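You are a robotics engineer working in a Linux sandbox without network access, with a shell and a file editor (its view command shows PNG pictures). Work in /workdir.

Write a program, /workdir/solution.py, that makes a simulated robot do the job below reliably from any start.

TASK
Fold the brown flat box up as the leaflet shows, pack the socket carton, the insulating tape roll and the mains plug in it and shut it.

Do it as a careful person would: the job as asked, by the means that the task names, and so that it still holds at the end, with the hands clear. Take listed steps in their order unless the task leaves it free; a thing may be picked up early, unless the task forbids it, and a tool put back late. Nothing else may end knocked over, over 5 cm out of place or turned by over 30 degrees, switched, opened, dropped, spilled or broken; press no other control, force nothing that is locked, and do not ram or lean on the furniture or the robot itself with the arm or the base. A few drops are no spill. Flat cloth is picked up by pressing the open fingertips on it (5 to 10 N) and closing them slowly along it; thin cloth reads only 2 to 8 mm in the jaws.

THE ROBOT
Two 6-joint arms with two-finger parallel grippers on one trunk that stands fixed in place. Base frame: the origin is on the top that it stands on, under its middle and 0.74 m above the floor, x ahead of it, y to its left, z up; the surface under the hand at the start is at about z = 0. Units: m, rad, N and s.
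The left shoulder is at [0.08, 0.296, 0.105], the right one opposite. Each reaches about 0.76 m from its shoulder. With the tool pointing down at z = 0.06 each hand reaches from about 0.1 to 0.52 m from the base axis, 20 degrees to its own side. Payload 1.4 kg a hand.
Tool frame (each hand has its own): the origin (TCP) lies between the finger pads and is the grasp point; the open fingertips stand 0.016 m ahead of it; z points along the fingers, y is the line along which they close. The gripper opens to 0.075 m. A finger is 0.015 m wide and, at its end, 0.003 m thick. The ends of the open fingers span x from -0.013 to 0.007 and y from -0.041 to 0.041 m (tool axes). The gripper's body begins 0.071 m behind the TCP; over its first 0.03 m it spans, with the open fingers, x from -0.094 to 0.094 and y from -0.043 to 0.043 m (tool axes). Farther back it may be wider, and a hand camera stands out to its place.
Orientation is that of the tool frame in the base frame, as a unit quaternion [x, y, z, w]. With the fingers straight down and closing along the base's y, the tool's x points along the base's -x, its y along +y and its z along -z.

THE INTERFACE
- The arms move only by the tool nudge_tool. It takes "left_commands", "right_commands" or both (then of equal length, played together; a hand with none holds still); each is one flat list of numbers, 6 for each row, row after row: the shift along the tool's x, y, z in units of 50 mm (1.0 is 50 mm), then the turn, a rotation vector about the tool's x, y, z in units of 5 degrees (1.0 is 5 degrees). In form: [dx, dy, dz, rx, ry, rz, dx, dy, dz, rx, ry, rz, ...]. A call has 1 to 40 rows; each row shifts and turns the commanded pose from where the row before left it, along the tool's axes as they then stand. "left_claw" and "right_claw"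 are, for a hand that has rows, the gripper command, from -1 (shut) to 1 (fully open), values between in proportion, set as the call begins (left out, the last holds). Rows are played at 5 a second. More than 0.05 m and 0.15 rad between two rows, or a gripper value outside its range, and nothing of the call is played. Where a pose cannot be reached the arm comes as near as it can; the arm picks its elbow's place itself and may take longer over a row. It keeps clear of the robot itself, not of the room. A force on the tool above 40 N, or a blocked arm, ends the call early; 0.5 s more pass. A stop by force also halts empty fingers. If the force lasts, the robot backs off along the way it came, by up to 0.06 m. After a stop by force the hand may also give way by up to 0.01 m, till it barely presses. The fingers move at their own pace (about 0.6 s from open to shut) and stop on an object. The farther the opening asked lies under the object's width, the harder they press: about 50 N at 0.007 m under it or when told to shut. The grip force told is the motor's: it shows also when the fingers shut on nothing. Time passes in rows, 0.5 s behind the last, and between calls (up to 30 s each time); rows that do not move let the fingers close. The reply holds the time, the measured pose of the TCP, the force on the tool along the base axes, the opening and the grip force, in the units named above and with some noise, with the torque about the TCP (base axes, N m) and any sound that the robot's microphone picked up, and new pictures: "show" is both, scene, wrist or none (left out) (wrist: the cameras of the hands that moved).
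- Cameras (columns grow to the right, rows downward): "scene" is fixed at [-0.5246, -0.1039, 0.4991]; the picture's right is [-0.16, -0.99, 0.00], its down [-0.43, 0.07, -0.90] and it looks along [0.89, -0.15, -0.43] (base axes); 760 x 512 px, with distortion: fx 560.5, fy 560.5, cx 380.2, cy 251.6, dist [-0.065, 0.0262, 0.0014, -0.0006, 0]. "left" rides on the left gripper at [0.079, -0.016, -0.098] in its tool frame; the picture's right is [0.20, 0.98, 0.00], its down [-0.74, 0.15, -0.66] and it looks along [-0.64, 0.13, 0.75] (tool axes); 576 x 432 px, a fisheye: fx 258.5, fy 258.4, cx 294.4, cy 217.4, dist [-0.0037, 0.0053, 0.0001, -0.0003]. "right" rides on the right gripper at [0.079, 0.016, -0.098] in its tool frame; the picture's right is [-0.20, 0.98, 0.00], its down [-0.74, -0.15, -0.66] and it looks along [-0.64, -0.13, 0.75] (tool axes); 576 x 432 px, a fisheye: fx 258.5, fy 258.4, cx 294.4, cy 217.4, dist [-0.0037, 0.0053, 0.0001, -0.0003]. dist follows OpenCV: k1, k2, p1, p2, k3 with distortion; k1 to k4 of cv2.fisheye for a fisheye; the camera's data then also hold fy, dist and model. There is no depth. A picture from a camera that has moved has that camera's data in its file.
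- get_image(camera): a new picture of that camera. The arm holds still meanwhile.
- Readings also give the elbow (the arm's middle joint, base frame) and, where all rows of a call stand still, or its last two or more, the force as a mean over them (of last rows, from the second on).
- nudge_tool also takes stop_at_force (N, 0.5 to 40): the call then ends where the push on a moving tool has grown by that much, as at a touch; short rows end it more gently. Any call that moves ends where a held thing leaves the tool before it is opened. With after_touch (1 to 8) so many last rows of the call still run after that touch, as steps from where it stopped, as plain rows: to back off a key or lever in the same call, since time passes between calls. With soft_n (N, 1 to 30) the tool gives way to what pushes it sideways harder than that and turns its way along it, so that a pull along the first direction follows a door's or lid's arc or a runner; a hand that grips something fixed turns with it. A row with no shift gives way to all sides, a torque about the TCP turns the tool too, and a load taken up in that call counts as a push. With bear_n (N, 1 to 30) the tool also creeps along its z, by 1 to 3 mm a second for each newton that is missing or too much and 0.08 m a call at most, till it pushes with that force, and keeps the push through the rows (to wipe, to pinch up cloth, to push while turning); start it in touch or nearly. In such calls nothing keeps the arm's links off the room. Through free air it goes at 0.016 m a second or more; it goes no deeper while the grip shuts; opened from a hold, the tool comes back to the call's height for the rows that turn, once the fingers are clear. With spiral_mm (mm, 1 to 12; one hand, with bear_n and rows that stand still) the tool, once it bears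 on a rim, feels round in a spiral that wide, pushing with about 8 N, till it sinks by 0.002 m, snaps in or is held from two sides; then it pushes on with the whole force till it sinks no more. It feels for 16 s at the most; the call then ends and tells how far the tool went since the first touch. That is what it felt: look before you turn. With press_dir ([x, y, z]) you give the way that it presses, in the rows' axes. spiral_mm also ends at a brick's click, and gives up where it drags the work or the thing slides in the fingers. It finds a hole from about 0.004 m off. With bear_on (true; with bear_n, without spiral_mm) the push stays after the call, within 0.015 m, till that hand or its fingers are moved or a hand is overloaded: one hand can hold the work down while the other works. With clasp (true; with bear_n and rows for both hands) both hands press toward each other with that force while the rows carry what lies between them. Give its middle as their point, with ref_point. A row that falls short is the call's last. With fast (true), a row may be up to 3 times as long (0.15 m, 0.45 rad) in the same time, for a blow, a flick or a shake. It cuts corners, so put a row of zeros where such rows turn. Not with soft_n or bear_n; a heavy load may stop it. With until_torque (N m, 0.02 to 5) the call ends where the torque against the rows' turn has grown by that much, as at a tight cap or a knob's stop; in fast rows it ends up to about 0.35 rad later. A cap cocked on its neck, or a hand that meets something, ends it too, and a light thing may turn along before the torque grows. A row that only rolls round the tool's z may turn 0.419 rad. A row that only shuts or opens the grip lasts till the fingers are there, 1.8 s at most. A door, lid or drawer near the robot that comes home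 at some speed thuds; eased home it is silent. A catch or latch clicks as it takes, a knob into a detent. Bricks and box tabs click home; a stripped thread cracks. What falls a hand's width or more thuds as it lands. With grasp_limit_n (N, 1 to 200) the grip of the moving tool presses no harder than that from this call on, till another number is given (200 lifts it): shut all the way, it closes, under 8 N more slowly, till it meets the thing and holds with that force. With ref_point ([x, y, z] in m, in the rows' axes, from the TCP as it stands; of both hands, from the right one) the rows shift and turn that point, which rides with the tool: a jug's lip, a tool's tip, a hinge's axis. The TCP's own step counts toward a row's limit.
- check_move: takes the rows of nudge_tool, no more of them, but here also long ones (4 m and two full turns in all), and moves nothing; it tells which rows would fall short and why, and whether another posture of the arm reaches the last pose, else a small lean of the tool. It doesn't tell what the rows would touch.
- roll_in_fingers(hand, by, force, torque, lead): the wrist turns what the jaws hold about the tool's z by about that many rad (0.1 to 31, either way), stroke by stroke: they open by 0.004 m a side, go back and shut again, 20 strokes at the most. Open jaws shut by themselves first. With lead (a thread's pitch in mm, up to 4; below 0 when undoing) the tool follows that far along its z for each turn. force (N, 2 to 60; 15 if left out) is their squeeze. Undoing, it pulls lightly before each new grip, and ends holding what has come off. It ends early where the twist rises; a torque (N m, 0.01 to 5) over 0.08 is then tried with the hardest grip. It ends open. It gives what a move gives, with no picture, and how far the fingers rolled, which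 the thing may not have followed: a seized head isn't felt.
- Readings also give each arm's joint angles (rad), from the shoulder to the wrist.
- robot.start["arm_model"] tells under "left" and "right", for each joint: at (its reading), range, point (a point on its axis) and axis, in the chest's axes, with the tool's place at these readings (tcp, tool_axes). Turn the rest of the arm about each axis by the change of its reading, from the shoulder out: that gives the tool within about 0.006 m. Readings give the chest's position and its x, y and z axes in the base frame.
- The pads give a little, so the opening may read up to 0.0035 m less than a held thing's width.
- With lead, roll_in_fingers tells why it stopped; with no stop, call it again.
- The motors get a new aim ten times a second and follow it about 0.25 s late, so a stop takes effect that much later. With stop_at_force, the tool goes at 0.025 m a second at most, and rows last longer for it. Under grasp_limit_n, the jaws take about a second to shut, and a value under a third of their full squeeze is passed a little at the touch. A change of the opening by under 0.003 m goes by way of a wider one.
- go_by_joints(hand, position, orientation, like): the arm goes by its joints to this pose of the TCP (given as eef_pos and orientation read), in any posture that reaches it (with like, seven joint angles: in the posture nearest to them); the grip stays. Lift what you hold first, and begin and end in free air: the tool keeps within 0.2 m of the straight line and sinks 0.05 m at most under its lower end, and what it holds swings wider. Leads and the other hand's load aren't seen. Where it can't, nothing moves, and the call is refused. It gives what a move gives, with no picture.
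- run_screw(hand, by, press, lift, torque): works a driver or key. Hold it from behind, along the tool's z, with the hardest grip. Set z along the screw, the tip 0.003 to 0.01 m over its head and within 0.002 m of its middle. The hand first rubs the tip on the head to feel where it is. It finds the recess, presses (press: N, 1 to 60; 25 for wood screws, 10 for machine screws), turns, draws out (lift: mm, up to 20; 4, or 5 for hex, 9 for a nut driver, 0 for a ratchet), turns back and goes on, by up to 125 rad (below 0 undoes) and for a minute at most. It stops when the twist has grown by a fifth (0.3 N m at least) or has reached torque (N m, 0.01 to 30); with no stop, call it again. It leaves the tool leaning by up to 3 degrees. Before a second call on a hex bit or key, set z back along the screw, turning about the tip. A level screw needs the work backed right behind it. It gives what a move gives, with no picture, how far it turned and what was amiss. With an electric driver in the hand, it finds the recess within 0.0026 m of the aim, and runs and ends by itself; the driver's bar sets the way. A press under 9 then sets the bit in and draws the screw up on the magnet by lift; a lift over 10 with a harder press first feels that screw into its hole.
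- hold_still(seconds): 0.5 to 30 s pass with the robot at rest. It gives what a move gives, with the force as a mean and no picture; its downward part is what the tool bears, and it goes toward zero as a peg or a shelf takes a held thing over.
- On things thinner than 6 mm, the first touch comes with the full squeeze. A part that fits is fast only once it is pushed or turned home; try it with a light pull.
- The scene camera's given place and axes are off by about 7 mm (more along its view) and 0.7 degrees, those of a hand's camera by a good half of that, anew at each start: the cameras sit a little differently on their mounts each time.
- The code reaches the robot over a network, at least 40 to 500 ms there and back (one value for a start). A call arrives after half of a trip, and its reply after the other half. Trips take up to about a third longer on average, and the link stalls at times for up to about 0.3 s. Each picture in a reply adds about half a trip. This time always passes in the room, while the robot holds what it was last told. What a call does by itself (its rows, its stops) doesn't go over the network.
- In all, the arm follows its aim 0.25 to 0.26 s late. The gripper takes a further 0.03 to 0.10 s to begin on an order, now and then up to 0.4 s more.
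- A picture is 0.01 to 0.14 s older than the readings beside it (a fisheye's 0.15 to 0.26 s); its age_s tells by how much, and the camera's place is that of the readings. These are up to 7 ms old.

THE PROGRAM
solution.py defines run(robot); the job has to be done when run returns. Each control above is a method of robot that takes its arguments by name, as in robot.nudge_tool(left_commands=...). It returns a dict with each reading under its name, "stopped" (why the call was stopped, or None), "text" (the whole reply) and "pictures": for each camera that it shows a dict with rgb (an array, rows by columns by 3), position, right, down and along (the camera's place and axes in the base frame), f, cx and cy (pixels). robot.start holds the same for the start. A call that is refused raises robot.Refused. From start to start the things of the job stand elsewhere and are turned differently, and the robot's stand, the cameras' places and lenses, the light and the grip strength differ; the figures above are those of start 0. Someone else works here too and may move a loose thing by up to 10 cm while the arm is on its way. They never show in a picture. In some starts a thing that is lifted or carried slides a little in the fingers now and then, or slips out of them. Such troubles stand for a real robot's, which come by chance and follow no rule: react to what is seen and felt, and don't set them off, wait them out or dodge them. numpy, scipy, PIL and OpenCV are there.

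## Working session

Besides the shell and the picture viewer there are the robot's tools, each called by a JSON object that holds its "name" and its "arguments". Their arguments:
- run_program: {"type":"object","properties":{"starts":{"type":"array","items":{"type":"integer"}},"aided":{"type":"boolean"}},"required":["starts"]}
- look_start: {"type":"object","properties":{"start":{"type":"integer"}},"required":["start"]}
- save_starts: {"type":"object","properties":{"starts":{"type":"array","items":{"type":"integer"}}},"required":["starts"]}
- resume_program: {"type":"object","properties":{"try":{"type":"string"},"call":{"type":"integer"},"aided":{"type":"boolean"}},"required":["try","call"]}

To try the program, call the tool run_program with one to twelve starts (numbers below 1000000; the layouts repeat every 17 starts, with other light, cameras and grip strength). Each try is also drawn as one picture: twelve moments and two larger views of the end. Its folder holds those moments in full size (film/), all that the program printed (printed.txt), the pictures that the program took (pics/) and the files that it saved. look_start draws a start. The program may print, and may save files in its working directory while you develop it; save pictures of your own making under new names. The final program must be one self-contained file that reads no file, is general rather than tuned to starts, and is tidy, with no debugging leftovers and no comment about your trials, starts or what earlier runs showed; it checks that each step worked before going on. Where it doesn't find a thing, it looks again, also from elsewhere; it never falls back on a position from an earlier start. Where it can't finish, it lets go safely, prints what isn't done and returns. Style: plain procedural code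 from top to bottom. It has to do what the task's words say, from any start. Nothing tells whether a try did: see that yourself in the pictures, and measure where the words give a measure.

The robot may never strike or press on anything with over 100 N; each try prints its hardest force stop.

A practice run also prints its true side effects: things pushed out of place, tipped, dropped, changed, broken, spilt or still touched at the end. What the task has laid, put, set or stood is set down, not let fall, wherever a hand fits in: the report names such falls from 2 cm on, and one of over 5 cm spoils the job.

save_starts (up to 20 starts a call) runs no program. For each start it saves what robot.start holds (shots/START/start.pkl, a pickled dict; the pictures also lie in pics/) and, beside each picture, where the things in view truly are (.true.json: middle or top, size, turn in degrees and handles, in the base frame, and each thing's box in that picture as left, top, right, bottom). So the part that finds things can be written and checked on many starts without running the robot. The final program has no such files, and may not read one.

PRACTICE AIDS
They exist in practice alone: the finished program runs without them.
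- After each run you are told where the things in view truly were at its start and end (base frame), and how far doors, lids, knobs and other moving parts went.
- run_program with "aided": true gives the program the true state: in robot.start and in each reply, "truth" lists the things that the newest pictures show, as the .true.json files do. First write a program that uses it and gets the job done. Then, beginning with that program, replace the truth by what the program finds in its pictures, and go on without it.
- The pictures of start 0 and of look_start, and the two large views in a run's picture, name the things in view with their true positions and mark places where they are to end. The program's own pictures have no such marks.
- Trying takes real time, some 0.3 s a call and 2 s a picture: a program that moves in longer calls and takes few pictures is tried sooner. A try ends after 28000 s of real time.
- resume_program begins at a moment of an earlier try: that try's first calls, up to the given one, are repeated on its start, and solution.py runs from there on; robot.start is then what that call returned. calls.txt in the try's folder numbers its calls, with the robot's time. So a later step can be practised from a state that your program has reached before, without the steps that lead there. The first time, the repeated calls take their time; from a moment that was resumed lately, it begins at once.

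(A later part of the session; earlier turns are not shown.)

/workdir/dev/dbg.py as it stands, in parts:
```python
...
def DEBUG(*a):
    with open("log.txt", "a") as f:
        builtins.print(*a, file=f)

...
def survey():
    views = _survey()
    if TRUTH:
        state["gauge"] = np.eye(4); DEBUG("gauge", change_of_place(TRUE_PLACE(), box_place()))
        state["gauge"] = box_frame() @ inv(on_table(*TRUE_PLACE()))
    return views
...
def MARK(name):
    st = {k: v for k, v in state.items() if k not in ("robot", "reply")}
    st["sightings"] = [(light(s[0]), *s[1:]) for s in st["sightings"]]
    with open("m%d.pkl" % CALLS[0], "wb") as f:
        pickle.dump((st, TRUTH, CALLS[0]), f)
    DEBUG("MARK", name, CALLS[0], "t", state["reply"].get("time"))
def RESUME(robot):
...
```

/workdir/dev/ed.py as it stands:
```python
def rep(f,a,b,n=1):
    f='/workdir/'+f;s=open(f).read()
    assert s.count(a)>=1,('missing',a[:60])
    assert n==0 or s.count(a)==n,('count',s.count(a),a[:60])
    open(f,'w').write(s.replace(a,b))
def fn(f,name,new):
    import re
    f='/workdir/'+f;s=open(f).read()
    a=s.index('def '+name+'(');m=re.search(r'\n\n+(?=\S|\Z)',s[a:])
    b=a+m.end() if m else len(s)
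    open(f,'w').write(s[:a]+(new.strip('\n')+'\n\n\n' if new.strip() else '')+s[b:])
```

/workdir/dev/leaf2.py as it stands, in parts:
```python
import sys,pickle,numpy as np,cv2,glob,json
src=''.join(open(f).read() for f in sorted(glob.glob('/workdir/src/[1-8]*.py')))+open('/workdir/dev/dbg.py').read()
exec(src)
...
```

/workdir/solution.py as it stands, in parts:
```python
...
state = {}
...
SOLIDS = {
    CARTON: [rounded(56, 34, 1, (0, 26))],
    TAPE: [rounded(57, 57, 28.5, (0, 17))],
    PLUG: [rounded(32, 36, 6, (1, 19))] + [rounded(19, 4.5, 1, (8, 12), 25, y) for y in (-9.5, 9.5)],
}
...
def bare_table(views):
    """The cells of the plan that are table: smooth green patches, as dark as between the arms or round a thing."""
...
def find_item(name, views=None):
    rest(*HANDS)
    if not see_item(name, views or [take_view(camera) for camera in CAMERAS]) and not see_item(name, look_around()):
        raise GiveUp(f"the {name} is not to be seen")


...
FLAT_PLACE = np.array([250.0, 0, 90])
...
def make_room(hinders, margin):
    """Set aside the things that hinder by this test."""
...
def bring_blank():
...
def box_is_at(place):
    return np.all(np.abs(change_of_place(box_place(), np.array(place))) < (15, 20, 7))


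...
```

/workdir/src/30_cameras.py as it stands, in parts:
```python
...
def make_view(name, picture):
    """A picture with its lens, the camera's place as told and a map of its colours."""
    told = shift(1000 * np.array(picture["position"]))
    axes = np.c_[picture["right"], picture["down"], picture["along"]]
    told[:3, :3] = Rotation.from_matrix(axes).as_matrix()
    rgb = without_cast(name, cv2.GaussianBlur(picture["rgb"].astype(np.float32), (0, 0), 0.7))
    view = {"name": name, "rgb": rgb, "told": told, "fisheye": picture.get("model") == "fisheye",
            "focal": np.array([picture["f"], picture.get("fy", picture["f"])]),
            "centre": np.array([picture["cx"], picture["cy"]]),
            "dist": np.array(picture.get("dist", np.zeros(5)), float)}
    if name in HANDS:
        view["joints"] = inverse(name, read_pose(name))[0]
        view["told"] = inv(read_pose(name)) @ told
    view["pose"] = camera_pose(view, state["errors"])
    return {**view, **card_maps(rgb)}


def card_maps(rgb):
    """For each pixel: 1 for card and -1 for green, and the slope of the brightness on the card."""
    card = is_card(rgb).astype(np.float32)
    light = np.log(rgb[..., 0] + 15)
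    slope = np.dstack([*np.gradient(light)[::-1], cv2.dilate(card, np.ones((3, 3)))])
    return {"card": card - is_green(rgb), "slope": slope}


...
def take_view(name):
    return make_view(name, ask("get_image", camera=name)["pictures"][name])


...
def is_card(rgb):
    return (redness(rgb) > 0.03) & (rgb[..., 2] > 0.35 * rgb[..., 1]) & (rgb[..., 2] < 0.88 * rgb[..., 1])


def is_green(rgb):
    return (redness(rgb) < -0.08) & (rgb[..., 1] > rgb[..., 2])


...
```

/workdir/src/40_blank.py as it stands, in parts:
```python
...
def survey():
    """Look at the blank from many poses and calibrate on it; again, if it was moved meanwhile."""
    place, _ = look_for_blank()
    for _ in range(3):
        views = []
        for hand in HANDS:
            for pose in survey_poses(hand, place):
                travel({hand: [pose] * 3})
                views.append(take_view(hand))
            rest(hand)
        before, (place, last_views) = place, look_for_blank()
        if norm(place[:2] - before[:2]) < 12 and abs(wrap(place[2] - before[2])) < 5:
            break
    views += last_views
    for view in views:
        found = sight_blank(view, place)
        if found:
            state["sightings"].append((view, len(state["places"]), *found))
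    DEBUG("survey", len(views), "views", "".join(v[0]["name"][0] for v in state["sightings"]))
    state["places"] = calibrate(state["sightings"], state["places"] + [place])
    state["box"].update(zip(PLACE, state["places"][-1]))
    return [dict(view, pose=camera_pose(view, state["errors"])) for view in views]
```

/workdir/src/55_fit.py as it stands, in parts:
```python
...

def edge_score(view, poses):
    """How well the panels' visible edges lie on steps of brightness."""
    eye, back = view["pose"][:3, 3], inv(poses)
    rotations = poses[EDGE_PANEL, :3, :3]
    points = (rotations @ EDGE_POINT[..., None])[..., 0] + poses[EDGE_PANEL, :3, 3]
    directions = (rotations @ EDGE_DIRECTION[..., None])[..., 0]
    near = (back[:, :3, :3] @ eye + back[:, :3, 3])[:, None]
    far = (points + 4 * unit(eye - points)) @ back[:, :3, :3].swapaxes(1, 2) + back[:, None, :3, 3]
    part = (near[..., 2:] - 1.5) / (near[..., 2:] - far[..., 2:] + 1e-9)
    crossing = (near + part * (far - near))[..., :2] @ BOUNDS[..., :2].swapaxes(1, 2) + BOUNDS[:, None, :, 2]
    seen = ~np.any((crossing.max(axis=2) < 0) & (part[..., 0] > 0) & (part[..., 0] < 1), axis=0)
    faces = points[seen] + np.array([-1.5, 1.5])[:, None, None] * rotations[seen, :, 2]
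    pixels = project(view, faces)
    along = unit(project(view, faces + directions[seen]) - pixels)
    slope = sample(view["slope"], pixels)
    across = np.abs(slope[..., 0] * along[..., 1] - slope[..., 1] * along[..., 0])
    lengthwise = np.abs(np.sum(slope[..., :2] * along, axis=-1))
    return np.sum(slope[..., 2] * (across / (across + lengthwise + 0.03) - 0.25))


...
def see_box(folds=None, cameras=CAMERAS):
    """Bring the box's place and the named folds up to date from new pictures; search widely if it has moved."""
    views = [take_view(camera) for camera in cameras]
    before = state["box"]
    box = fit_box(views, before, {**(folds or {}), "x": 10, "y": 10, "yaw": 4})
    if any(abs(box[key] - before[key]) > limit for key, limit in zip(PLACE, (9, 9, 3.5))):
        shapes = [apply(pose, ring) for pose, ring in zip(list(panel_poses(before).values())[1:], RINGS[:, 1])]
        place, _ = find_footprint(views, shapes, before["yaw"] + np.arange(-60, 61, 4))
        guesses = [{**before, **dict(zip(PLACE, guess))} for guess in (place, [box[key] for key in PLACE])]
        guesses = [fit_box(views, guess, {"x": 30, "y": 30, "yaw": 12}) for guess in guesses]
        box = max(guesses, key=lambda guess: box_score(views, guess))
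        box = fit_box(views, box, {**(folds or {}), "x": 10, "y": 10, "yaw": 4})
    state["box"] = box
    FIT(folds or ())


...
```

```bash
cd /workdir && python3 - <<'E'
import sys; sys.path.insert(0,'dev')
from ed import *
f='src/30_cameras.py'
rep(f,'''    return {**view, **card_maps(rgb)}
''','''    view["card"] = np.float32(is_card(rgb)) - is_green(rgb)
    return view
''')
rep(f,'''the camera's place as told and a map of its colours."""''','''the camera's place as told and a map that is 1 for card and -1 for green."""''')
fn(f,'card_maps','')
f='src/55_fit.py'
rep(f,'''def edge_score(''','''def with_slope(view):
    """The view with, for each pixel, the slope of the brightness and whether card lies there."""
    light, card = np.log(view["rgb"][..., 0] + 15), np.maximum(view["card"], 0)
    return dict(view, slope=np.dstack([*np.gradient(light)[::-1], cv2.dilate(card, np.ones((3, 3)))]))


def edge_score(''')
rep(f,'''    views = [take_view(camera) for camera in cameras]
''','''    views = [with_slope(take_view(camera)) for camera in cameras]
''')
rep('src/40_blank.py','''append((view, len(state["places"]), *found))''','''append((dict(view, rgb=None, card=None), len(state["places"]), *found))''')
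f='src/85_job.py'
fn(f,'prepare','''
def find_things(views):
    for name in SOLIDS:
        find_item(name, views)
    state["table"] |= bare_table(views)


def prepare(attempt):
    """Calibrate on the flat box, clear the space between the arms and slide the box there."""
    find_things(survey())
    make_room(in_the_way, 40)
    bring_blank()
    state["table"] |= bare_table(survey())
    return box_is_at(FLAT_PLACE)
''')
rep('dev/dbg.py','''    DEBUG("MARK", name''','''    import resource; DEBUG("   rss", resource.getrusage(resource.RUSAGE_SELF).ru_maxrss // 1024, "cpu %.0f" % time.process_time())
    DEBUG("MARK", name''')
E
./fin; diff dev/solution_112.py solution.py; ./mk dev/e3.py
```

```text
1703 lines
338c338
<     """A picture with its lens, the camera's place as told and a map of its colours."""
---
>     """A picture with its lens, the camera's place as told and a map that is 1 for card and -1 for green."""
351,359c351,352
<     return {**view, **card_maps(rgb)}
< 
< 
< def card_maps(rgb):
<     """For each pixel: 1 for card and -1 for green, and the slope of the brightness on the card."""
<     card = is_card(rgb).astype(np.float32)
<     light = np.log(rgb[..., 0] + 15)
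<     slope = np.dstack([*np.gradient(light)[::-1], cv2.dilate(card, np.ones((3, 3)))])
<     return {"card": card - is_green(rgb), "slope": slope}
---
>     view["card"] = np.float32(is_card(rgb)) - is_green(rgb)
>     return view
604c597
<             state["sightings"].append((view, len(state["places"]), *found))
---
>             state["sightings"].append((dict(view, rgb=None, card=None), len(state["places"]), *found))
697a691,696
> def with_slope(view):
>     """The view with, for each pixel, the slope of the brightness and whether card lies there."""
>     light, card = np.log(view["rgb"][..., 0] + 15), np.maximum(view["card"], 0)
>     return dict(view, slope=np.dstack([*np.gradient(light)[::-1], cv2.dilate(card, np.ones((3, 3)))]))
> 
> 
753c752
<     views = [take_view(camera) for camera in cameras]
---
>     views = [with_slope(take_view(camera)) for camera in cameras]
1623,1625c1622
< def prepare(attempt):
<     """Calibrate on the flat box, clear the space between the arms and slide the box there."""
<     views = survey()
---
> def find_things(views):
1628a1626,1630
> 
> 
> def prepare(attempt):
>     """Calibrate on the flat box, clear the space between the arms and slide the box there."""
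>     find_things(survey())
```

{"name": "run_program", "arguments": {"starts": [139,140,145,148,149,150,151,152], "aided": true}}

```text
start 139: the program ran to its end; ended at 1084 s after 486 calls; force stops 0; side effects: none; picture: runs/113_start139/film.png
truly, at the start (base frame, m): brown flat box middle [0.225, 0.318, 0.002], turned 107.0 degrees; socket carton middle [0.234, 0.068, 0.013], turned -99.0 degrees; brown flat box inside top [0.223, 0.318, 0.003], turned 107.0 degrees; insulating tape roll middle [0.105, 0.489, 0.009], turned 98.0 degrees; mains plug middle [-0.012, 0.482, 0.01], turned 174.0 degrees; brown flat box inner wall middle [0.354, 0.359, 0.002], turned to -0.0 degrees (shut 90.0, open 0.0); brown flat box left front ear middle [0.342, 0.236, 0.002], turned to -0.0 degrees (shut 90.0, open 0.0); brown flat box wall top middle [0.33, 0.351, 0.002], turned to -0.0 degrees (shut 90.0, open 0.0); brown flat box front wall middle [0.305, 0.344, 0.002], turned to -0.0 degrees (shut 90.0, open 0.0); brown flat box left side middle [0.259, 0.209, 0.002], turned to 0.0 degrees (shut 90.0, open 0.0); brown flat box right front ear middle [0.273, 0.453, 0.002], turned to -0.0 degrees (shut 90.0, open 0.0); brown flat box right side middle [0.19, 0.427, 0.002], turned to 0.0 degrees (shut 90.0, open 0.0); brown flat box left back ear middle [0.179, 0.184, 0.002], turned to 0.0 degrees (shut 90.0, open 0.0); brown flat box back wall middle [0.144, 0.293, 0.002], turned to -0.0 degrees (shut 90.0, open 0.0); brown flat box left lid wing middle [0.098, 0.17, 0.002], turned to 0.0 degrees (shut 90.0, open 0.0); brown flat box lid middle [0.069, 0.269, 0.002], turned to -0.0 degrees (shut 90.0, open 0.0)
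truly, at the end (base frame, m): brown flat box middle [0.302, -0.111, 0.002], turned 22.0 degrees; brown flat box inside top [0.301, -0.109, 0.003], turned 22.0 degrees; brown flat box wall top middle [0.323, -0.166, 0.047], turned to 83.1 degrees (shut 90.0, open 0.0); brown flat box front wall middle [0.324, -0.169, 0.024], turned to 89.4 degrees (shut 90.0, open 0.0); brown flat box inner wall middle [0.322, -0.162, 0.025], turned to 95.9 degrees (shut 90.0, open 0.0); brown flat box lid flap middle [0.32, -0.158, 0.027], turned to 86.1 degrees (shut 90.0, open 0.0); brown flat box left lid wing middle [0.218, -0.139, 0.029], turned to 87.7 degrees (shut 90.0, open 0.0); brown flat box left side middle [0.217, -0.145, 0.024], turned to 89.8 degrees (shut 90.0, open 0.0); brown flat box lid middle [0.299, -0.104, 0.046], turned to 93.5 degrees (shut 90.0, open 0.0); brown flat box right side middle [0.387, -0.077, 0.024], turned to 89.8 degrees (shut 90.0, open 0.0); brown flat box back wall middle [0.279, -0.053, 0.024], turned to 87.2 degrees (shut 90.0, open 0.0)
truly, parts that move: brown flat box inner wall turns from 90 (shut) to 0 (open) degrees: -0 at the start, -0.1 to 109.8 on the way, 95.9 at the end; brown flat box left front ear turns from 90 (shut) to 0 (open) degrees: -0 at the start, -8.8 to 147 on the way, 89.6 at the end; brown flat box wall top turns from 90 (shut) to 0 (open) degrees: -0 at the start, -0 to 105.2 on the way, 83.1 at the end; brown flat box front wall turns from 90 (shut) to 0 (open) degrees: -0 at the start, -0.1 to 90.6 on the way, 89.4 at the end; brown flat box left side turns from 90 (shut) to 0 (open) degrees: 0 at the start, 0 to 138.7 on the way, 89.8 at the end; brown flat box right front ear turns from 90 (shut) to 0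 (open) degrees: -0 at the start, -10.2 to 146.2 on the way, 89.7 at the end; brown flat box right side turns from 90 (shut) to 0 (open) degrees: 0 at the start, 0 to 139.3 on the way, 89.8 at the end; brown flat box left back ear turns from 90 (shut) to 0 (open) degrees: 0 at the start, -8.8 to 160.6 on the way, 89.4 at the end
The box is folded, packed and shut.

start 140: the program ran to its end; ended at 1128 s after 497 calls; force stops 0; side effects: none; picture: runs/113_start140/film.png
truly, at the start (base frame, m): brown flat box middle [0.195, -0.051, 0.002], turned 129.0 degrees; socket carton middle [0.341, -0.213, 0.013], turned 111.0 degrees; brown flat box inside top [0.194, -0.052, 0.003], turned 129.0 degrees; insulating tape roll middle [0.355, 0.204, 0.009], turned 146.0 degrees; mains plug middle [0.14, 0.195, 0.01], turned -164.0 degrees; brown flat box left side middle [0.266, -0.14, 0.002], turned to 0.0 degrees (shut 90.0, open 0.0); brown flat box left front ear middle [0.334, -0.086, 0.002], turned to -0.0 degrees (shut 90.0, open 0.0); brown flat box left back ear middle [0.201, -0.192, 0.002], turned to 0.0 degrees (shut 90.0, open 0.0); brown flat box left lid wing middle [0.13, -0.235, 0.002], turned to 0.0 degrees (shut 90.0, open 0.0); brown flat box inner wall middle [0.301, 0.034, 0.002], turned to 0.0 degrees (shut 90.0, open 0.0); brown flat box right front ear middle [0.191, 0.092, 0.002], turned to -0.0 degrees (shut 90.0, open 0.0); brown flat box wall top middle [0.281, 0.018, 0.002], turned to -0.0 degrees (shut 90.0, open 0.0); brown flat box front wall middle [0.261, 0.002, 0.002], turned to -0.0 degrees (shut 90.0, open 0.0); brown flat box back wall middle [0.129, -0.103, 0.002], turned to -0.0 degrees (shut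 90.0, open 0.0); brown flat box lid middle [0.067, -0.153, 0.002], turned to -0.0 degrees (shut 90.0, open 0.0); brown flat box right side middle [0.124, 0.038, 0.002], turned to 0.0 degrees (shut 90.0, open 0.0)
truly, at the end (base frame, m): brown flat box middle [0.307, -0.11, 0.002], turned 21.0 degrees; brown flat box inside top [0.306, -0.109, 0.003], turned 21.0 degrees; brown flat box wall top middle [0.327, -0.165, 0.047], turned to 84.6 degrees (shut 90.0, open 0.0); brown flat box front wall middle [0.329, -0.168, 0.024], turned to 89.4 degrees (shut 90.0, open 0.0); brown flat box inner wall middle [0.326, -0.162, 0.025], turned to 94.4 degrees (shut 90.0, open 0.0); brown flat box lid flap middle [0.324, -0.157, 0.027], turned to 85.9 degrees (shut 90.0, open 0.0); brown flat box left lid wing middle [0.223, -0.137, 0.029], turned to 87.6 degrees (shut 90.0, open 0.0); brown flat box left side middle [0.221, -0.143, 0.024], turned to 89.8 degrees (shut 90.0, open 0.0); brown flat box lid middle [0.304, -0.104, 0.046], turned to 93.7 degrees (shut 90.0, open 0.0); brown flat box right lid wing middle [0.387, -0.075, 0.029], turned to 87.7 degrees (shut 90.0, open 0.0); brown flat box right side middle [0.392, -0.078, 0.024], turned to 89.8 degrees (shut 90.0, open 0.0); brown flat box back wall middle [0.284, -0.052, 0.024], turned to 87.2 degrees (shut 90.0, open 0.0)
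truly, parts that move: brown flat box left side turns from 90 (shut) to 0 (open) degrees: 0 at the start, 0 to 139.6 on the way, 89.8 at the end; brown flat box left front ear turns from 90 (shut) to 0 (open) degrees: -0 at the start, -10.8 to 143.2 on the way, 89.6 at the end; brown flat box left back ear turns from 90 (shut) to 0 (open) degrees: 0 at the start, -10.8 to 154.4 on the way, 89.4 at the end; brown flat box left lid wing turns from 90 (shut) to 0 (open) degrees: 0 at the start, 0 to 154.6 on the way, 87.6 at the end; brown flat box inner wall turns from 90 (shut) to 0 (open) degrees: 0 at the start, -0.1 to 109.7 on the way, 94.4 at the end; brown flat box right front ear turns from 90 (shut) to 0 (open) degrees: -0 at the start, -10.6 to 146.2 on the way, 89.6 at the end; brown flat box wall top turns from 90 (shut) to 0 (open) degrees: -0 at the start, -0 to 107.7 on the way, 84.6 at the end; brown flat box front wall turns from 90 (shut) to 0 (open) degrees: -0 at the start, -0.1 to 91.1 on the way, 89.4 at the end
The box is folded, packed and shut.

start 145: the program ran to its end; ended at 1086 s after 486 calls; force stops 0; side effects: none; picture: runs/113_start145/film.png
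truly, at the start (base frame, m): brown flat box middle [0.188, 0.106, 0.002], turned 110.0 degrees; socket carton middle [0.336, -0.192, 0.013], turned -35.0 degrees; brown flat box inside top [0.187, 0.106, 0.003], turned 110.0 degrees; insulating tape roll middle [0.214, 0.384, 0.009], turned -9.0 degrees; mains plug middle [0.295, 0.343, 0.01], turned 151.0 degrees; brown flat box inner wall middle [0.315, 0.153, 0.002], turned to 0.0 degrees (shut 90.0, open 0.0); brown flat box right front ear middle [0.23, 0.243, 0.002], turned to -0.0 degrees (shut 90.0, open 0.0); brown flat box wall top middle [0.291, 0.144, 0.002], turned to -0.0 degrees (shut 90.0, open 0.0); brown flat box front wall middle [0.267, 0.135, 0.002], turned to -0.0 degrees (shut 90.0, open 0.0); brown flat box right side middle [0.148, 0.213, 0.002], turned to 0.0 degrees (shut 90.0, open 0.0); brown flat box left front ear middle [0.309, 0.029, 0.002], turned to -0.0 degrees (shut 90.0, open 0.0); brown flat box left side middle [0.228, -0.001, 0.002], turned to 0.0 degrees (shut 90.0, open 0.0); brown flat box right back ear middle [0.07, 0.184, 0.002], turned to 0.0 degrees (shut 90.0, open 0.0); brown flat box back wall middle [0.109, 0.077, 0.002], turned to -0.0 degrees (shut 90.0, open 0.0); brown flat box left back ear middle [0.149, -0.03, 0.002], turned to 0.0 degrees (shut 90.0, open 0.0); brown flat box left lid wing middle [0.068, -0.049, 0.002], turned to 0.0 degrees (shut 90.0, open 0.0)
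truly, at the end (base frame, m): brown flat box middle [0.304, -0.111, 0.002], turned 21.0 degrees; socket carton middle [0.253, -0.136, 0.016], turned -68.0 degrees; brown flat box inside top [0.303, -0.109, 0.003], turned 21.0 degrees; brown flat box wall top middle [0.325, -0.165, 0.047], turned to 83.8 degrees (shut 90.0, open 0.0); brown flat box front wall middle [0.326, -0.169, 0.024], turned to 89.4 degrees (shut 90.0, open 0.0); brown flat box lid flap middle [0.322, -0.158, 0.028], turned to 86.8 degrees (shut 90.0, open 0.0); brown flat box inner wall middle [0.324, -0.162, 0.025], turned to 95.3 degrees (shut 90.0, open 0.0); brown flat box left lid wing middle [0.221, -0.138, 0.03], turned to 87.7 degrees (shut 90.0, open 0.0); brown flat box left side middle [0.219, -0.144, 0.024], turned to 89.8 degrees (shut 90.0, open 0.0); brown flat box lid middle [0.301, -0.104, 0.047], turned to 92.7 degrees (shut 90.0, open 0.0); brown flat box right lid wing middle [0.384, -0.075, 0.03], turned to 87.7 degrees (shut 90.0, open 0.0); brown flat box right side middle [0.389, -0.078, 0.024], turned to 89.8 degrees (shut 90.0, open 0.0); brown flat box back wall middle [0.281, -0.052, 0.024], turned to 87.2 degrees (shut 90.0, open 0.0)
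truly, parts that move: brown flat box inner wall turns from 90 (shut) to 0 (open) degrees: 0 at the start, -0.4 to 110.3 on the way, 95.3 at the end; brown flat box right front ear turns from 90 (shut) to 0 (open) degrees: -0 at the start, -12.6 to 144.7 on the way, 89.6 at the end; brown flat box wall top turns from 90 (shut) to 0 (open) degrees: -0 at the start, -0 to 105.8 on the way, 83.8 at the end; brown flat box front wall turns from 90 (shut) to 0 (open) degrees: -0 at the start, -0.1 to 90.6 on the way, 89.4 at the end; brown flat box right side turns from 90 (shut) to 0 (open) degrees: 0 at the start, 0 to 140.5 on the way, 89.8 at the end; brown flat box left front ear turns from 90 (shut) to 0 (open) degrees: -0 at the start, -8.4 to 146.1 on the way, 89.6 at the end; brown flat box left side turns from 90 (shut) to 0 (open) degrees: 0 at the start, 0 to 138.5 on the way, 89.8 at the end; brown flat box right back ear turns from 90 (shut) to 0 (open) degrees: 0 at the start, -12.6 to 156.2 on the way, 92.3 at the end
The box is folded, packed and shut.

start 148: the program ran to its end; ended at 1070 s after 478 calls; force stops 0; side effects: none; picture: runs/113_start148/film.png
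truly, at the start (base frame, m): brown flat box middle [0.181, -0.052, 0.002], turned 85.0 degrees; socket carton middle [0.279, -0.362, 0.013], turned 116.0 degrees; brown flat box inside top [0.179, -0.052, 0.003], turned 85.0 degrees; insulating tape roll middle [0.275, 0.14, 0.009], turned -44.0 degrees; mains plug middle [0.126, 0.223, 0.01], turned 163.0 degrees; brown flat box left front ear middle [0.257, -0.174, 0.002], turned to -0.0 degrees (shut 90.0, open 0.0); brown flat box inner wall middle [0.316, -0.065, 0.002], turned to 0.0 degrees (shut 90.0, open 0.0); brown flat box wall top middle [0.291, -0.062, 0.002], turned to -0.0 degrees (shut 90.0, open 0.0); brown flat box left side middle [0.17, -0.166, 0.002], turned to 0.0 degrees (shut 90.0, open 0.0); brown flat box right front ear middle [0.278, 0.053, 0.002], turned to -0.0 degrees (shut 90.0, open 0.0); brown flat box front wall middle [0.265, -0.06, 0.002], turned to -0.0 degrees (shut 90.0, open 0.0); brown flat box right side middle [0.192, 0.062, 0.002], turned to 0.0 degrees (shut 90.0, open 0.0); brown flat box left back ear middle [0.087, -0.158, 0.002], turned to 0.0 degrees (shut 90.0, open 0.0); brown flat box right back ear middle [0.108, 0.069, 0.002], turned to 0.0 degrees (shut 90.0, open 0.0); brown flat box back wall middle [0.097, -0.044, 0.002], turned to -0.0 degrees (shut 90.0, open 0.0); brown flat box left lid wing middle [0.006, -0.14, 0.002], turned to 0.0 degrees (shut 90.0, open 0.0)
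truly, at the end (base frame, m): brown flat box middle [0.3, -0.115, 0.002], turned 20.0 degrees; socket carton middle [0.25, -0.141, 0.016], turned 111.0 degrees; brown flat box inside top [0.3, -0.114, 0.003], turned 20.0 degrees; brown flat box wall top middle [0.321, -0.17, 0.047], turned to 80.3 degrees (shut 90.0, open 0.0); brown flat box front wall middle [0.322, -0.173, 0.024], turned to 89.4 degrees (shut 90.0, open 0.0); brown flat box inner wall middle [0.319, -0.167, 0.026], turned to 98.7 degrees (shut 90.0, open 0.0); brown flat box lid flap middle [0.318, -0.163, 0.027], turned to 86.3 degrees (shut 90.0, open 0.0); brown flat box left lid wing middle [0.217, -0.141, 0.029], turned to 87.7 degrees (shut 90.0, open 0.0); brown flat box left side middle [0.214, -0.147, 0.024], turned to 89.9 degrees (shut 90.0, open 0.0); brown flat box lid middle [0.298, -0.109, 0.046], turned to 93.3 degrees (shut 90.0, open 0.0); brown flat box right lid wing middle [0.381, -0.081, 0.029], turned to 87.7 degrees (shut 90.0, open 0.0); brown flat box right side middle [0.386, -0.084, 0.024], turned to 89.9 degrees (shut 90.0, open 0.0); brown flat box back wall middle [0.279, -0.057, 0.024], turned to 87.4 degrees (shut 90.0, open 0.0)
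truly, parts that move: brown flat box left front ear turns from 90 (shut) to 0 (open) degrees: -0 at the start, -6.4 to 142 on the way, 89.6 at the end; brown flat box inner wall turns from 90 (shut) to 0 (open) degrees: 0 at the start, -0.2 to 110.2 on the way, 98.7 at the end; brown flat box wall top turns from 90 (shut) to 0 (open) degrees: -0 at the start, -0 to 97.3 on the way, 80.3 at the end; brown flat box left side turns from 90 (shut) to 0 (open) degrees: 0 at the start, 0 to 137.5 on the way, 89.9 at the end; brown flat box right front ear turns from 90 (shut) to 0 (open) degrees: -0 at the start, -10.8 to 140.9 on the way, 89.6 at the end; brown flat box front wall turns from 90 (shut) to 0 (open) degrees: -0 at the start, -0.1 to 90.9 on the way, 89.4 at the end; brown flat box right side turns from 90 (shut) to 0 (open) degrees: 0 at the start, 0 to 139.6 on the way, 89.9 at the end; brown flat box left back ear turns from 90 (shut) to 0 (open) degrees: 0 at the start, -6.4 to 159.7 on the way, 90.7 at the end
The box is folded, packed and shut.

start 149: the program ran to its end; ended at 1057 s after 487 calls; force stops 0; side effects: none; picture: runs/113_start149/film.png
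truly, at the start (base frame, m): brown flat box middle [0.319, -0.14, 0.002], turned 98.0 degrees; socket carton middle [0.152, -0.427, 0.013], turned -103.0 degrees; brown flat box inside top [0.318, -0.14, 0.003], turned 98.0 degrees; insulating tape roll middle [0.301, 0.176, 0.009], turned 9.0 degrees; mains plug middle [0.132, 0.037, 0.01], turned 124.0 degrees; brown flat box left front ear middle [0.422, -0.24, 0.002], turned to -0.0 degrees (shut 90.0, open 0.0); brown flat box left side middle [0.336, -0.253, 0.002], turned to 0.0 degrees (shut 90.0, open 0.0); brown flat box left back ear middle [0.253, -0.265, 0.002], turned to 0.0 degrees (shut 90.0, open 0.0); brown flat box front wall middle [0.403, -0.128, 0.002], turned to -0.0 degrees (shut 90.0, open 0.0); brown flat box wall top middle [0.428, -0.124, 0.002], turned to -0.0 degrees (shut 90.0, open 0.0); brown flat box inner wall middle [0.454, -0.12, 0.002], turned to -0.0 degrees (shut 90.0, open 0.0); brown flat box back wall middle [0.236, -0.152, 0.002], turned to -0.0 degrees (shut 90.0, open 0.0); brown flat box left lid wing middle [0.17, -0.266, 0.002], turned to 0.0 degrees (shut 90.0, open 0.0); brown flat box lid middle [0.158, -0.163, 0.002], turned to -0.0 degrees (shut 90.0, open 0.0); brown flat box right front ear middle [0.389, -0.015, 0.002], turned to -0.0 degrees (shut 90.0, open 0.0); brown flat box right side middle [0.303, -0.027, 0.002], turned to 0.0 degrees (shut 90.0, open 0.0)
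truly, at the end (base frame, m): brown flat box middle [0.302, -0.112, 0.002], turned 20.0 degrees; brown flat box inside top [0.302, -0.111, 0.003], turned 20.0 degrees; brown flat box wall top middle [0.323, -0.167, 0.047], turned to 82.6 degrees (shut 90.0, open 0.0); brown flat box front wall middle [0.324, -0.17, 0.024], turned to 89.4 degrees (shut 90.0, open 0.0); brown flat box inner wall middle [0.321, -0.164, 0.025], turned to 96.4 degrees (shut 90.0, open 0.0); brown flat box lid flap middle [0.32, -0.159, 0.028], turned to 86.5 degrees (shut 90.0, open 0.0); brown flat box left lid wing middle [0.218, -0.138, 0.03], turned to 87.7 degrees (shut 90.0, open 0.0); brown flat box left side middle [0.216, -0.144, 0.024], turned to 89.8 degrees (shut 90.0, open 0.0); brown flat box lid middle [0.3, -0.106, 0.046], turned to 93.0 degrees (shut 90.0, open 0.0); brown flat box right lid wing middle [0.383, -0.078, 0.03], turned to 87.7 degrees (shut 90.0, open 0.0); brown flat box right side middle [0.388, -0.081, 0.024], turned to 89.9 degrees (shut 90.0, open 0.0); brown flat box back wall middle [0.281, -0.053, 0.024], turned to 87.2 degrees (shut 90.0, open 0.0)
truly, parts that move: brown flat box left front ear turns from 90 (shut) to 0 (open) degrees: -0 at the start, -8.6 to 107.4 on the way, 89.6 at the end; brown flat box left side turns from 90 (shut) to 0 (open) degrees: 0 at the start, 0 to 138.6 on the way, 89.8 at the end; brown flat box left back ear turns from 90 (shut) to 0 (open) degrees: 0 at the start, -8.6 to 153.8 on the way, 89.4 at the end; brown flat box front wall turns from 90 (shut) to 0 (open) degrees: -0 at the start, -0.1 to 92.1 on the way, 89.4 at the end; brown flat box wall top turns from 90 (shut) to 0 (open) degrees: -0 at the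 start, -0 to 106.4 on the way, 82.6 at the end; brown flat box inner wall turns from 90 (shut) to 0 (open) degrees: -0 at the start, -0.3 to 110.3 on the way, 96.4 at the end; brown flat box back wall turns from 90 (shut) to 0 (open) degrees: -0 at the start, -0.4 to 90.8 on the way, 87.2 at the end; brown flat box left lid wing turns from 90 (shut) to 0 (open) degrees: 0 at the start, -0.2 to 154.7 on the way, 87.7 at the end
The box is folded, packed and shut.

start 150: the program ran to its end; ended at 1337 s after 534 calls; force stops 1, the hardest at 40 N; side effects: none; picture: runs/113_start150/film.png
truly, at the start (base frame, m): brown flat box middle [0.207, -0.06, 0.002], turned 110.0 degrees; socket carton middle [0.289, -0.295, 0.013], turned -96.0 degrees; brown flat box inside top [0.206, -0.06, 0.003], turned 110.0 degrees; insulating tape roll middle [0.224, 0.177, 0.009], turned -60.0 degrees; mains plug middle [0.088, 0.125, 0.01], turned -6.0 degrees; brown flat box left front ear middle [0.328, -0.137, 0.002], turned to -0.0 degrees (shut 90.0, open 0.0); brown flat box left side middle [0.246, -0.167, 0.002], turned to 0.0 degrees (shut 90.0, open 0.0); brown flat box left back ear middle [0.167, -0.195, 0.002], turned to 0.0 degrees (shut 90.0, open 0.0); brown flat box right front ear middle [0.25, 0.077, 0.002], turned to -0.0 degrees (shut 90.0, open 0.0); brown flat box wall top middle [0.311, -0.022, 0.002], turned to -0.0 degrees (shut 90.0, open 0.0); brown flat box front wall middle [0.286, -0.031, 0.002], turned to -0.0 degrees (shut 90.0, open 0.0); brown flat box inner wall middle [0.335, -0.014, 0.002], turned to 0.0 degrees (shut 90.0, open 0.0); brown flat box left lid wing middle [0.086, -0.213, 0.002], turned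 to 0.0 degrees (shut 90.0, open 0.0); brown flat box right side middle [0.168, 0.048, 0.002], turned to 0.0 degrees (shut 90.0, open 0.0); brown flat box back wall middle [0.128, -0.088, 0.002], turned to -0.0 degrees (shut 90.0, open 0.0); brown flat box lid middle [0.054, -0.115, 0.002], turned to -0.0 degrees (shut 90.0, open 0.0)
truly, at the end (base frame, m): brown flat box middle [0.314, -0.107, 0.002], turned 23.0 degrees; brown flat box inside top [0.313, -0.106, 0.003], turned 23.0 degrees; brown flat box wall top middle [0.337, -0.161, 0.047], turned to 81.9 degrees (shut 90.0, open 0.0); brown flat box front wall middle [0.338, -0.164, 0.024], turned to 89.4 degrees (shut 90.0, open 0.0); brown flat box inner wall middle [0.335, -0.158, 0.025], turned to 97.1 degrees (shut 90.0, open 0.0); brown flat box lid flap middle [0.333, -0.154, 0.028], turned to 86.4 degrees (shut 90.0, open 0.0); brown flat box left lid wing middle [0.231, -0.137, 0.03], turned to 87.7 degrees (shut 90.0, open 0.0); brown flat box left side middle [0.23, -0.143, 0.024], turned to 90.0 degrees (shut 90.0, open 0.0); brown flat box lid middle [0.311, -0.101, 0.046], turned to 93.1 degrees (shut 90.0, open 0.0); brown flat box right lid wing middle [0.393, -0.069, 0.03], turned to 87.7 degrees (shut 90.0, open 0.0); brown flat box right side middle [0.398, -0.072, 0.024], turned to 89.9 degrees (shut 90.0, open 0.0); brown flat box back wall middle [0.289, -0.05, 0.024], turned to 87.2 degrees (shut 90.0, open 0.0)
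truly, parts that move: brown flat box left front ear turns from 90 (shut) to 0 (open) degrees: -0 at the start, -10.3 to 143.8 on the way, 89.6 at the end; brown flat box left side turns from 90 (shut) to 0 (open) degrees: 0 at the start, 0 to 139.4 on the way, 90 at the end; brown flat box left back ear turns from 90 (shut) to 0 (open) degrees: 0 at the start, -10.3 to 159.1 on the way, 89.4 at the end; brown flat box right front ear turns from 90 (shut) to 0 (open) degrees: -0 at the start, -11.5 to 140.9 on the way, 89.6 at the end; brown flat box wall top turns from 90 (shut) to 0 (open) degrees: -0 at the start, -0 to 108.4 on the way, 81.9 at the end; brown flat box front wall turns from 90 (shut) to 0 (open) degrees: -0 at the start, -0.1 to 91.3 on the way, 89.4 at the end; brown flat box inner wall turns from 90 (shut) to 0 (open) degrees: 0 at the start, 0 to 110.6 on the way, 97.1 at the end; brown flat box left lid wing turns from 90 (shut) to 0 (open) degrees: 0 at the start, -0.3 to 155 on the way, 87.7 at the end
The box is folded, packed and shut.

start 151: the program ran to its end; ended at 1190 s after 531 calls; force stops 1, the hardest at 40 N; side effects: none; picture: runs/113_start151/film.png
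truly, at the start (base frame, m): brown flat box middle [0.337, -0.258, 0.002], turned 77.0 degrees; socket carton middle [0.132, -0.431, 0.013], turned 152.0 degrees; brown flat box inside top [0.335, -0.258, 0.003], turned 77.0 degrees; insulating tape roll middle [0.397, -0.028, 0.009], turned 105.0 degrees; mains plug middle [0.136, 0.079, 0.01], turned -38.0 degrees; brown flat box front wall middle [0.419, -0.278, 0.002], turned to -0.0 degrees (shut 90.0, open 0.0); brown flat box wall top middle [0.444, -0.284, 0.002], turned to -0.0 degrees (shut 90.0, open 0.0); brown flat box inner wall middle [0.469, -0.29, 0.002], turned to -0.0 degrees (shut 90.0, open 0.0); brown flat box left front ear middle [0.395, -0.389, 0.002], turned to -0.0 degrees (shut 90.0, open 0.0); brown flat box left side middle [0.31, -0.369, 0.002], turned to 0.0 degrees (shut 90.0, open 0.0); brown flat box right front ear middle [0.448, -0.167, 0.002], turned to -0.0 degrees (shut 90.0, open 0.0); brown flat box right side middle [0.363, -0.147, 0.002], turned to 0.0 degrees (shut 90.0, open 0.0); brown flat box back wall middle [0.255, -0.239, 0.002], turned to -0.0 degrees (shut 90.0, open 0.0); brown flat box left back ear middle [0.229, -0.35, 0.002], turned to 0.0 degrees (shut 90.0, open 0.0); brown flat box right back ear middle [0.282, -0.128, 0.002], turned to 0.0 degrees (shut 90.0, open 0.0); brown flat box lid middle [0.178, -0.22, 0.002], turned to -0.0 degrees (shut 90.0, open 0.0)
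truly, at the end (base frame, m): brown flat box middle [0.302, -0.111, 0.002], turned 21.0 degrees; brown flat box inside top [0.301, -0.109, 0.003], turned 21.0 degrees; brown flat box wall top middle [0.323, -0.165, 0.047], turned to 84.9 degrees (shut 90.0, open 0.0); brown flat box front wall middle [0.324, -0.169, 0.024], turned to 89.4 degrees (shut 90.0, open 0.0); brown flat box inner wall middle [0.322, -0.162, 0.025], turned to 94.1 degrees (shut 90.0, open 0.0); brown flat box lid flap middle [0.32, -0.158, 0.028], turned to 86.5 degrees (shut 90.0, open 0.0); brown flat box left lid wing middle [0.219, -0.138, 0.03], turned to 87.7 degrees (shut 90.0, open 0.0); brown flat box left side middle [0.217, -0.144, 0.024], turned to 89.9 degrees (shut 90.0, open 0.0); brown flat box lid middle [0.299, -0.104, 0.046], turned to 93.0 degrees (shut 90.0, open 0.0); brown flat box right lid wing middle [0.382, -0.075, 0.03], turned to 87.7 degrees (shut 90.0, open 0.0); brown flat box right side middle [0.387, -0.078, 0.024], turned to 89.9 degrees (shut 90.0, open 0.0); brown flat box back wall middle [0.279, -0.052, 0.024], turned to 87.2 degrees (shut 90.0, open 0.0); leaflet middle [-0.143, -0.336, 0.133], turned 85.0 degrees
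truly, parts that move: brown flat box front wall turns from 90 (shut) to 0 (open) degrees: -0 at the start, -0.1 to 90.8 on the way, 89.4 at the end; brown flat box wall top turns from 90 (shut) to 0 (open) degrees: -0 at the start, -0 to 107.3 on the way, 84.9 at the end; brown flat box inner wall turns from 90 (shut) to 0 (open) degrees: -0 at the start, -0.2 to 104.8 on the way, 94.1 at the end; brown flat box left front ear turns from 90 (shut) to 0 (open) degrees: -0 at the start, -12.3 to 146.5 on the way, 89.6 at the end; brown flat box left side turns from 90 (shut) to 0 (open) degrees: 0 at the start, 0 to 140.3 on the way, 89.9 at the end; brown flat box right front ear turns from 90 (shut) to 0 (open) degrees: -0 at the start, -13.8 to 143.1 on the way, 89.6 at the end; brown flat box right side turns from 90 (shut) to 0 (open) degrees: 0 at the start, 0 to 141 on the way, 89.9 at the end; brown flat box back wall turns from 90 (shut) to 0 (open) degrees: -0 at the start, -0.5 to 90.8 on the way, 87.2 at the end
The box is folded, packed and shut.

start 152: the program ran to its end; ended at 1143 s after 460 calls; force stops 0; side effects: none; picture: runs/113_start152/film.png
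truly, at the start (base frame, m): brown flat box middle [0.221, 0.243, 0.002], turned 66.0 degrees; socket carton middle [0.254, 0.011, 0.013], turned -166.0 degrees; brown flat box inside top [0.219, 0.244, 0.003], turned 66.0 degrees; insulating tape roll middle [0.204, 0.557, 0.009], turned 116.0 degrees; mains plug middle [0.046, 0.576, 0.01], turned 100.0 degrees; brown flat box right front ear middle [0.346, 0.313, 0.002], turned to -0.0 degrees (shut 90.0, open 0.0); brown flat box inner wall middle [0.345, 0.189, 0.002], turned to -0.0 degrees (shut 90.0, open 0.0); brown flat box wall top middle [0.322, 0.199, 0.002], turned to -0.0 degrees (shut 90.0, open 0.0); brown flat box front wall middle [0.298, 0.209, 0.002], turned to -0.0 degrees (shut 90.0, open 0.0); brown flat box right side middle [0.266, 0.348, 0.002], turned to 0.0 degrees (shut 90.0, open 0.0); brown flat box right back ear middle [0.189, 0.381, 0.002], turned to 0.0 degrees (shut 90.0, open 0.0); brown flat box left front ear middle [0.255, 0.104, 0.002], turned to -0.0 degrees (shut 90.0, open 0.0); brown flat box back wall middle [0.143, 0.277, 0.002], turned to -0.0 degrees (shut 90.0, open 0.0); brown flat box left side middle [0.175, 0.138, 0.002], turned to 0.0 degrees (shut 90.0, open 0.0); brown flat box right lid wing middle [0.11, 0.404, 0.002], turned to 0.0 degrees (shut 90.0, open 0.0); brown flat box left back ear middle [0.099, 0.172, 0.002], turned to 0.0 degrees (shut 90.0, open 0.0)
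truly, at the end (base frame, m): brown flat box middle [0.308, -0.114, 0.002], turned 21.0 degrees; brown flat box inside top [0.307, -0.113, 0.003], turned 21.0 degrees; brown flat box wall top middle [0.329, -0.169, 0.047], turned to 84.7 degrees (shut 90.0, open 0.0); brown flat box front wall middle [0.33, -0.172, 0.024], turned to 89.4 degrees (shut 90.0, open 0.0); brown flat box inner wall middle [0.327, -0.166, 0.025], turned to 94.3 degrees (shut 90.0, open 0.0); brown flat box lid flap middle [0.326, -0.161, 0.028], turned to 86.6 degrees (shut 90.0, open 0.0); brown flat box left lid wing middle [0.224, -0.141, 0.03], turned to 87.6 degrees (shut 90.0, open 0.0); brown flat box left side middle [0.222, -0.147, 0.024], turned to 89.8 degrees (shut 90.0, open 0.0); brown flat box lid middle [0.305, -0.108, 0.046], turned to 93.0 degrees (shut 90.0, open 0.0); brown flat box right lid wing middle [0.388, -0.079, 0.03], turned to 87.6 degrees (shut 90.0, open 0.0); brown flat box right side middle [0.394, -0.082, 0.024], turned to 89.8 degrees (shut 90.0, open 0.0); brown flat box back wall middle [0.286, -0.056, 0.024], turned to 87.2 degrees (shut 90.0, open 0.0)
truly, parts that move: brown flat box right front ear turns from 90 (shut) to 0 (open) degrees: -0 at the start, -8.4 to 140.7 on the way, 89.6 at the end; brown flat box inner wall turns from 90 (shut) to 0 (open) degrees: -0 at the start, -0.1 to 107.9 on the way, 94.3 at the end; brown flat box wall top turns from 90 (shut) to 0 (open) degrees: -0 at the start, -0 to 106.3 on the way, 84.7 at the end; brown flat box front wall turns from 90 (shut) to 0 (open) degrees: -0 at the start, -0.1 to 90.6 on the way, 89.4 at the end; brown flat box right side turns from 90 (shut) to 0 (open) degrees: 0 at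 the start, 0 to 138.5 on the way, 89.8 at the end; brown flat box right back ear turns from 90 (shut) to 0 (open) degrees: 0 at the start, -8.3 to 156.8 on the way, 92.8 at the end; brown flat box left front ear turns from 90 (shut) to 0 (open) degrees: -0 at the start, -11.1 to 145.9 on the way, 89.6 at the end; brown flat box back wall turns from 90 (shut) to 0 (open) degrees: -0 at the start, -0.3 to 90.7 on the way, 87.2 at the end
The box is folded, packed and shut.
```

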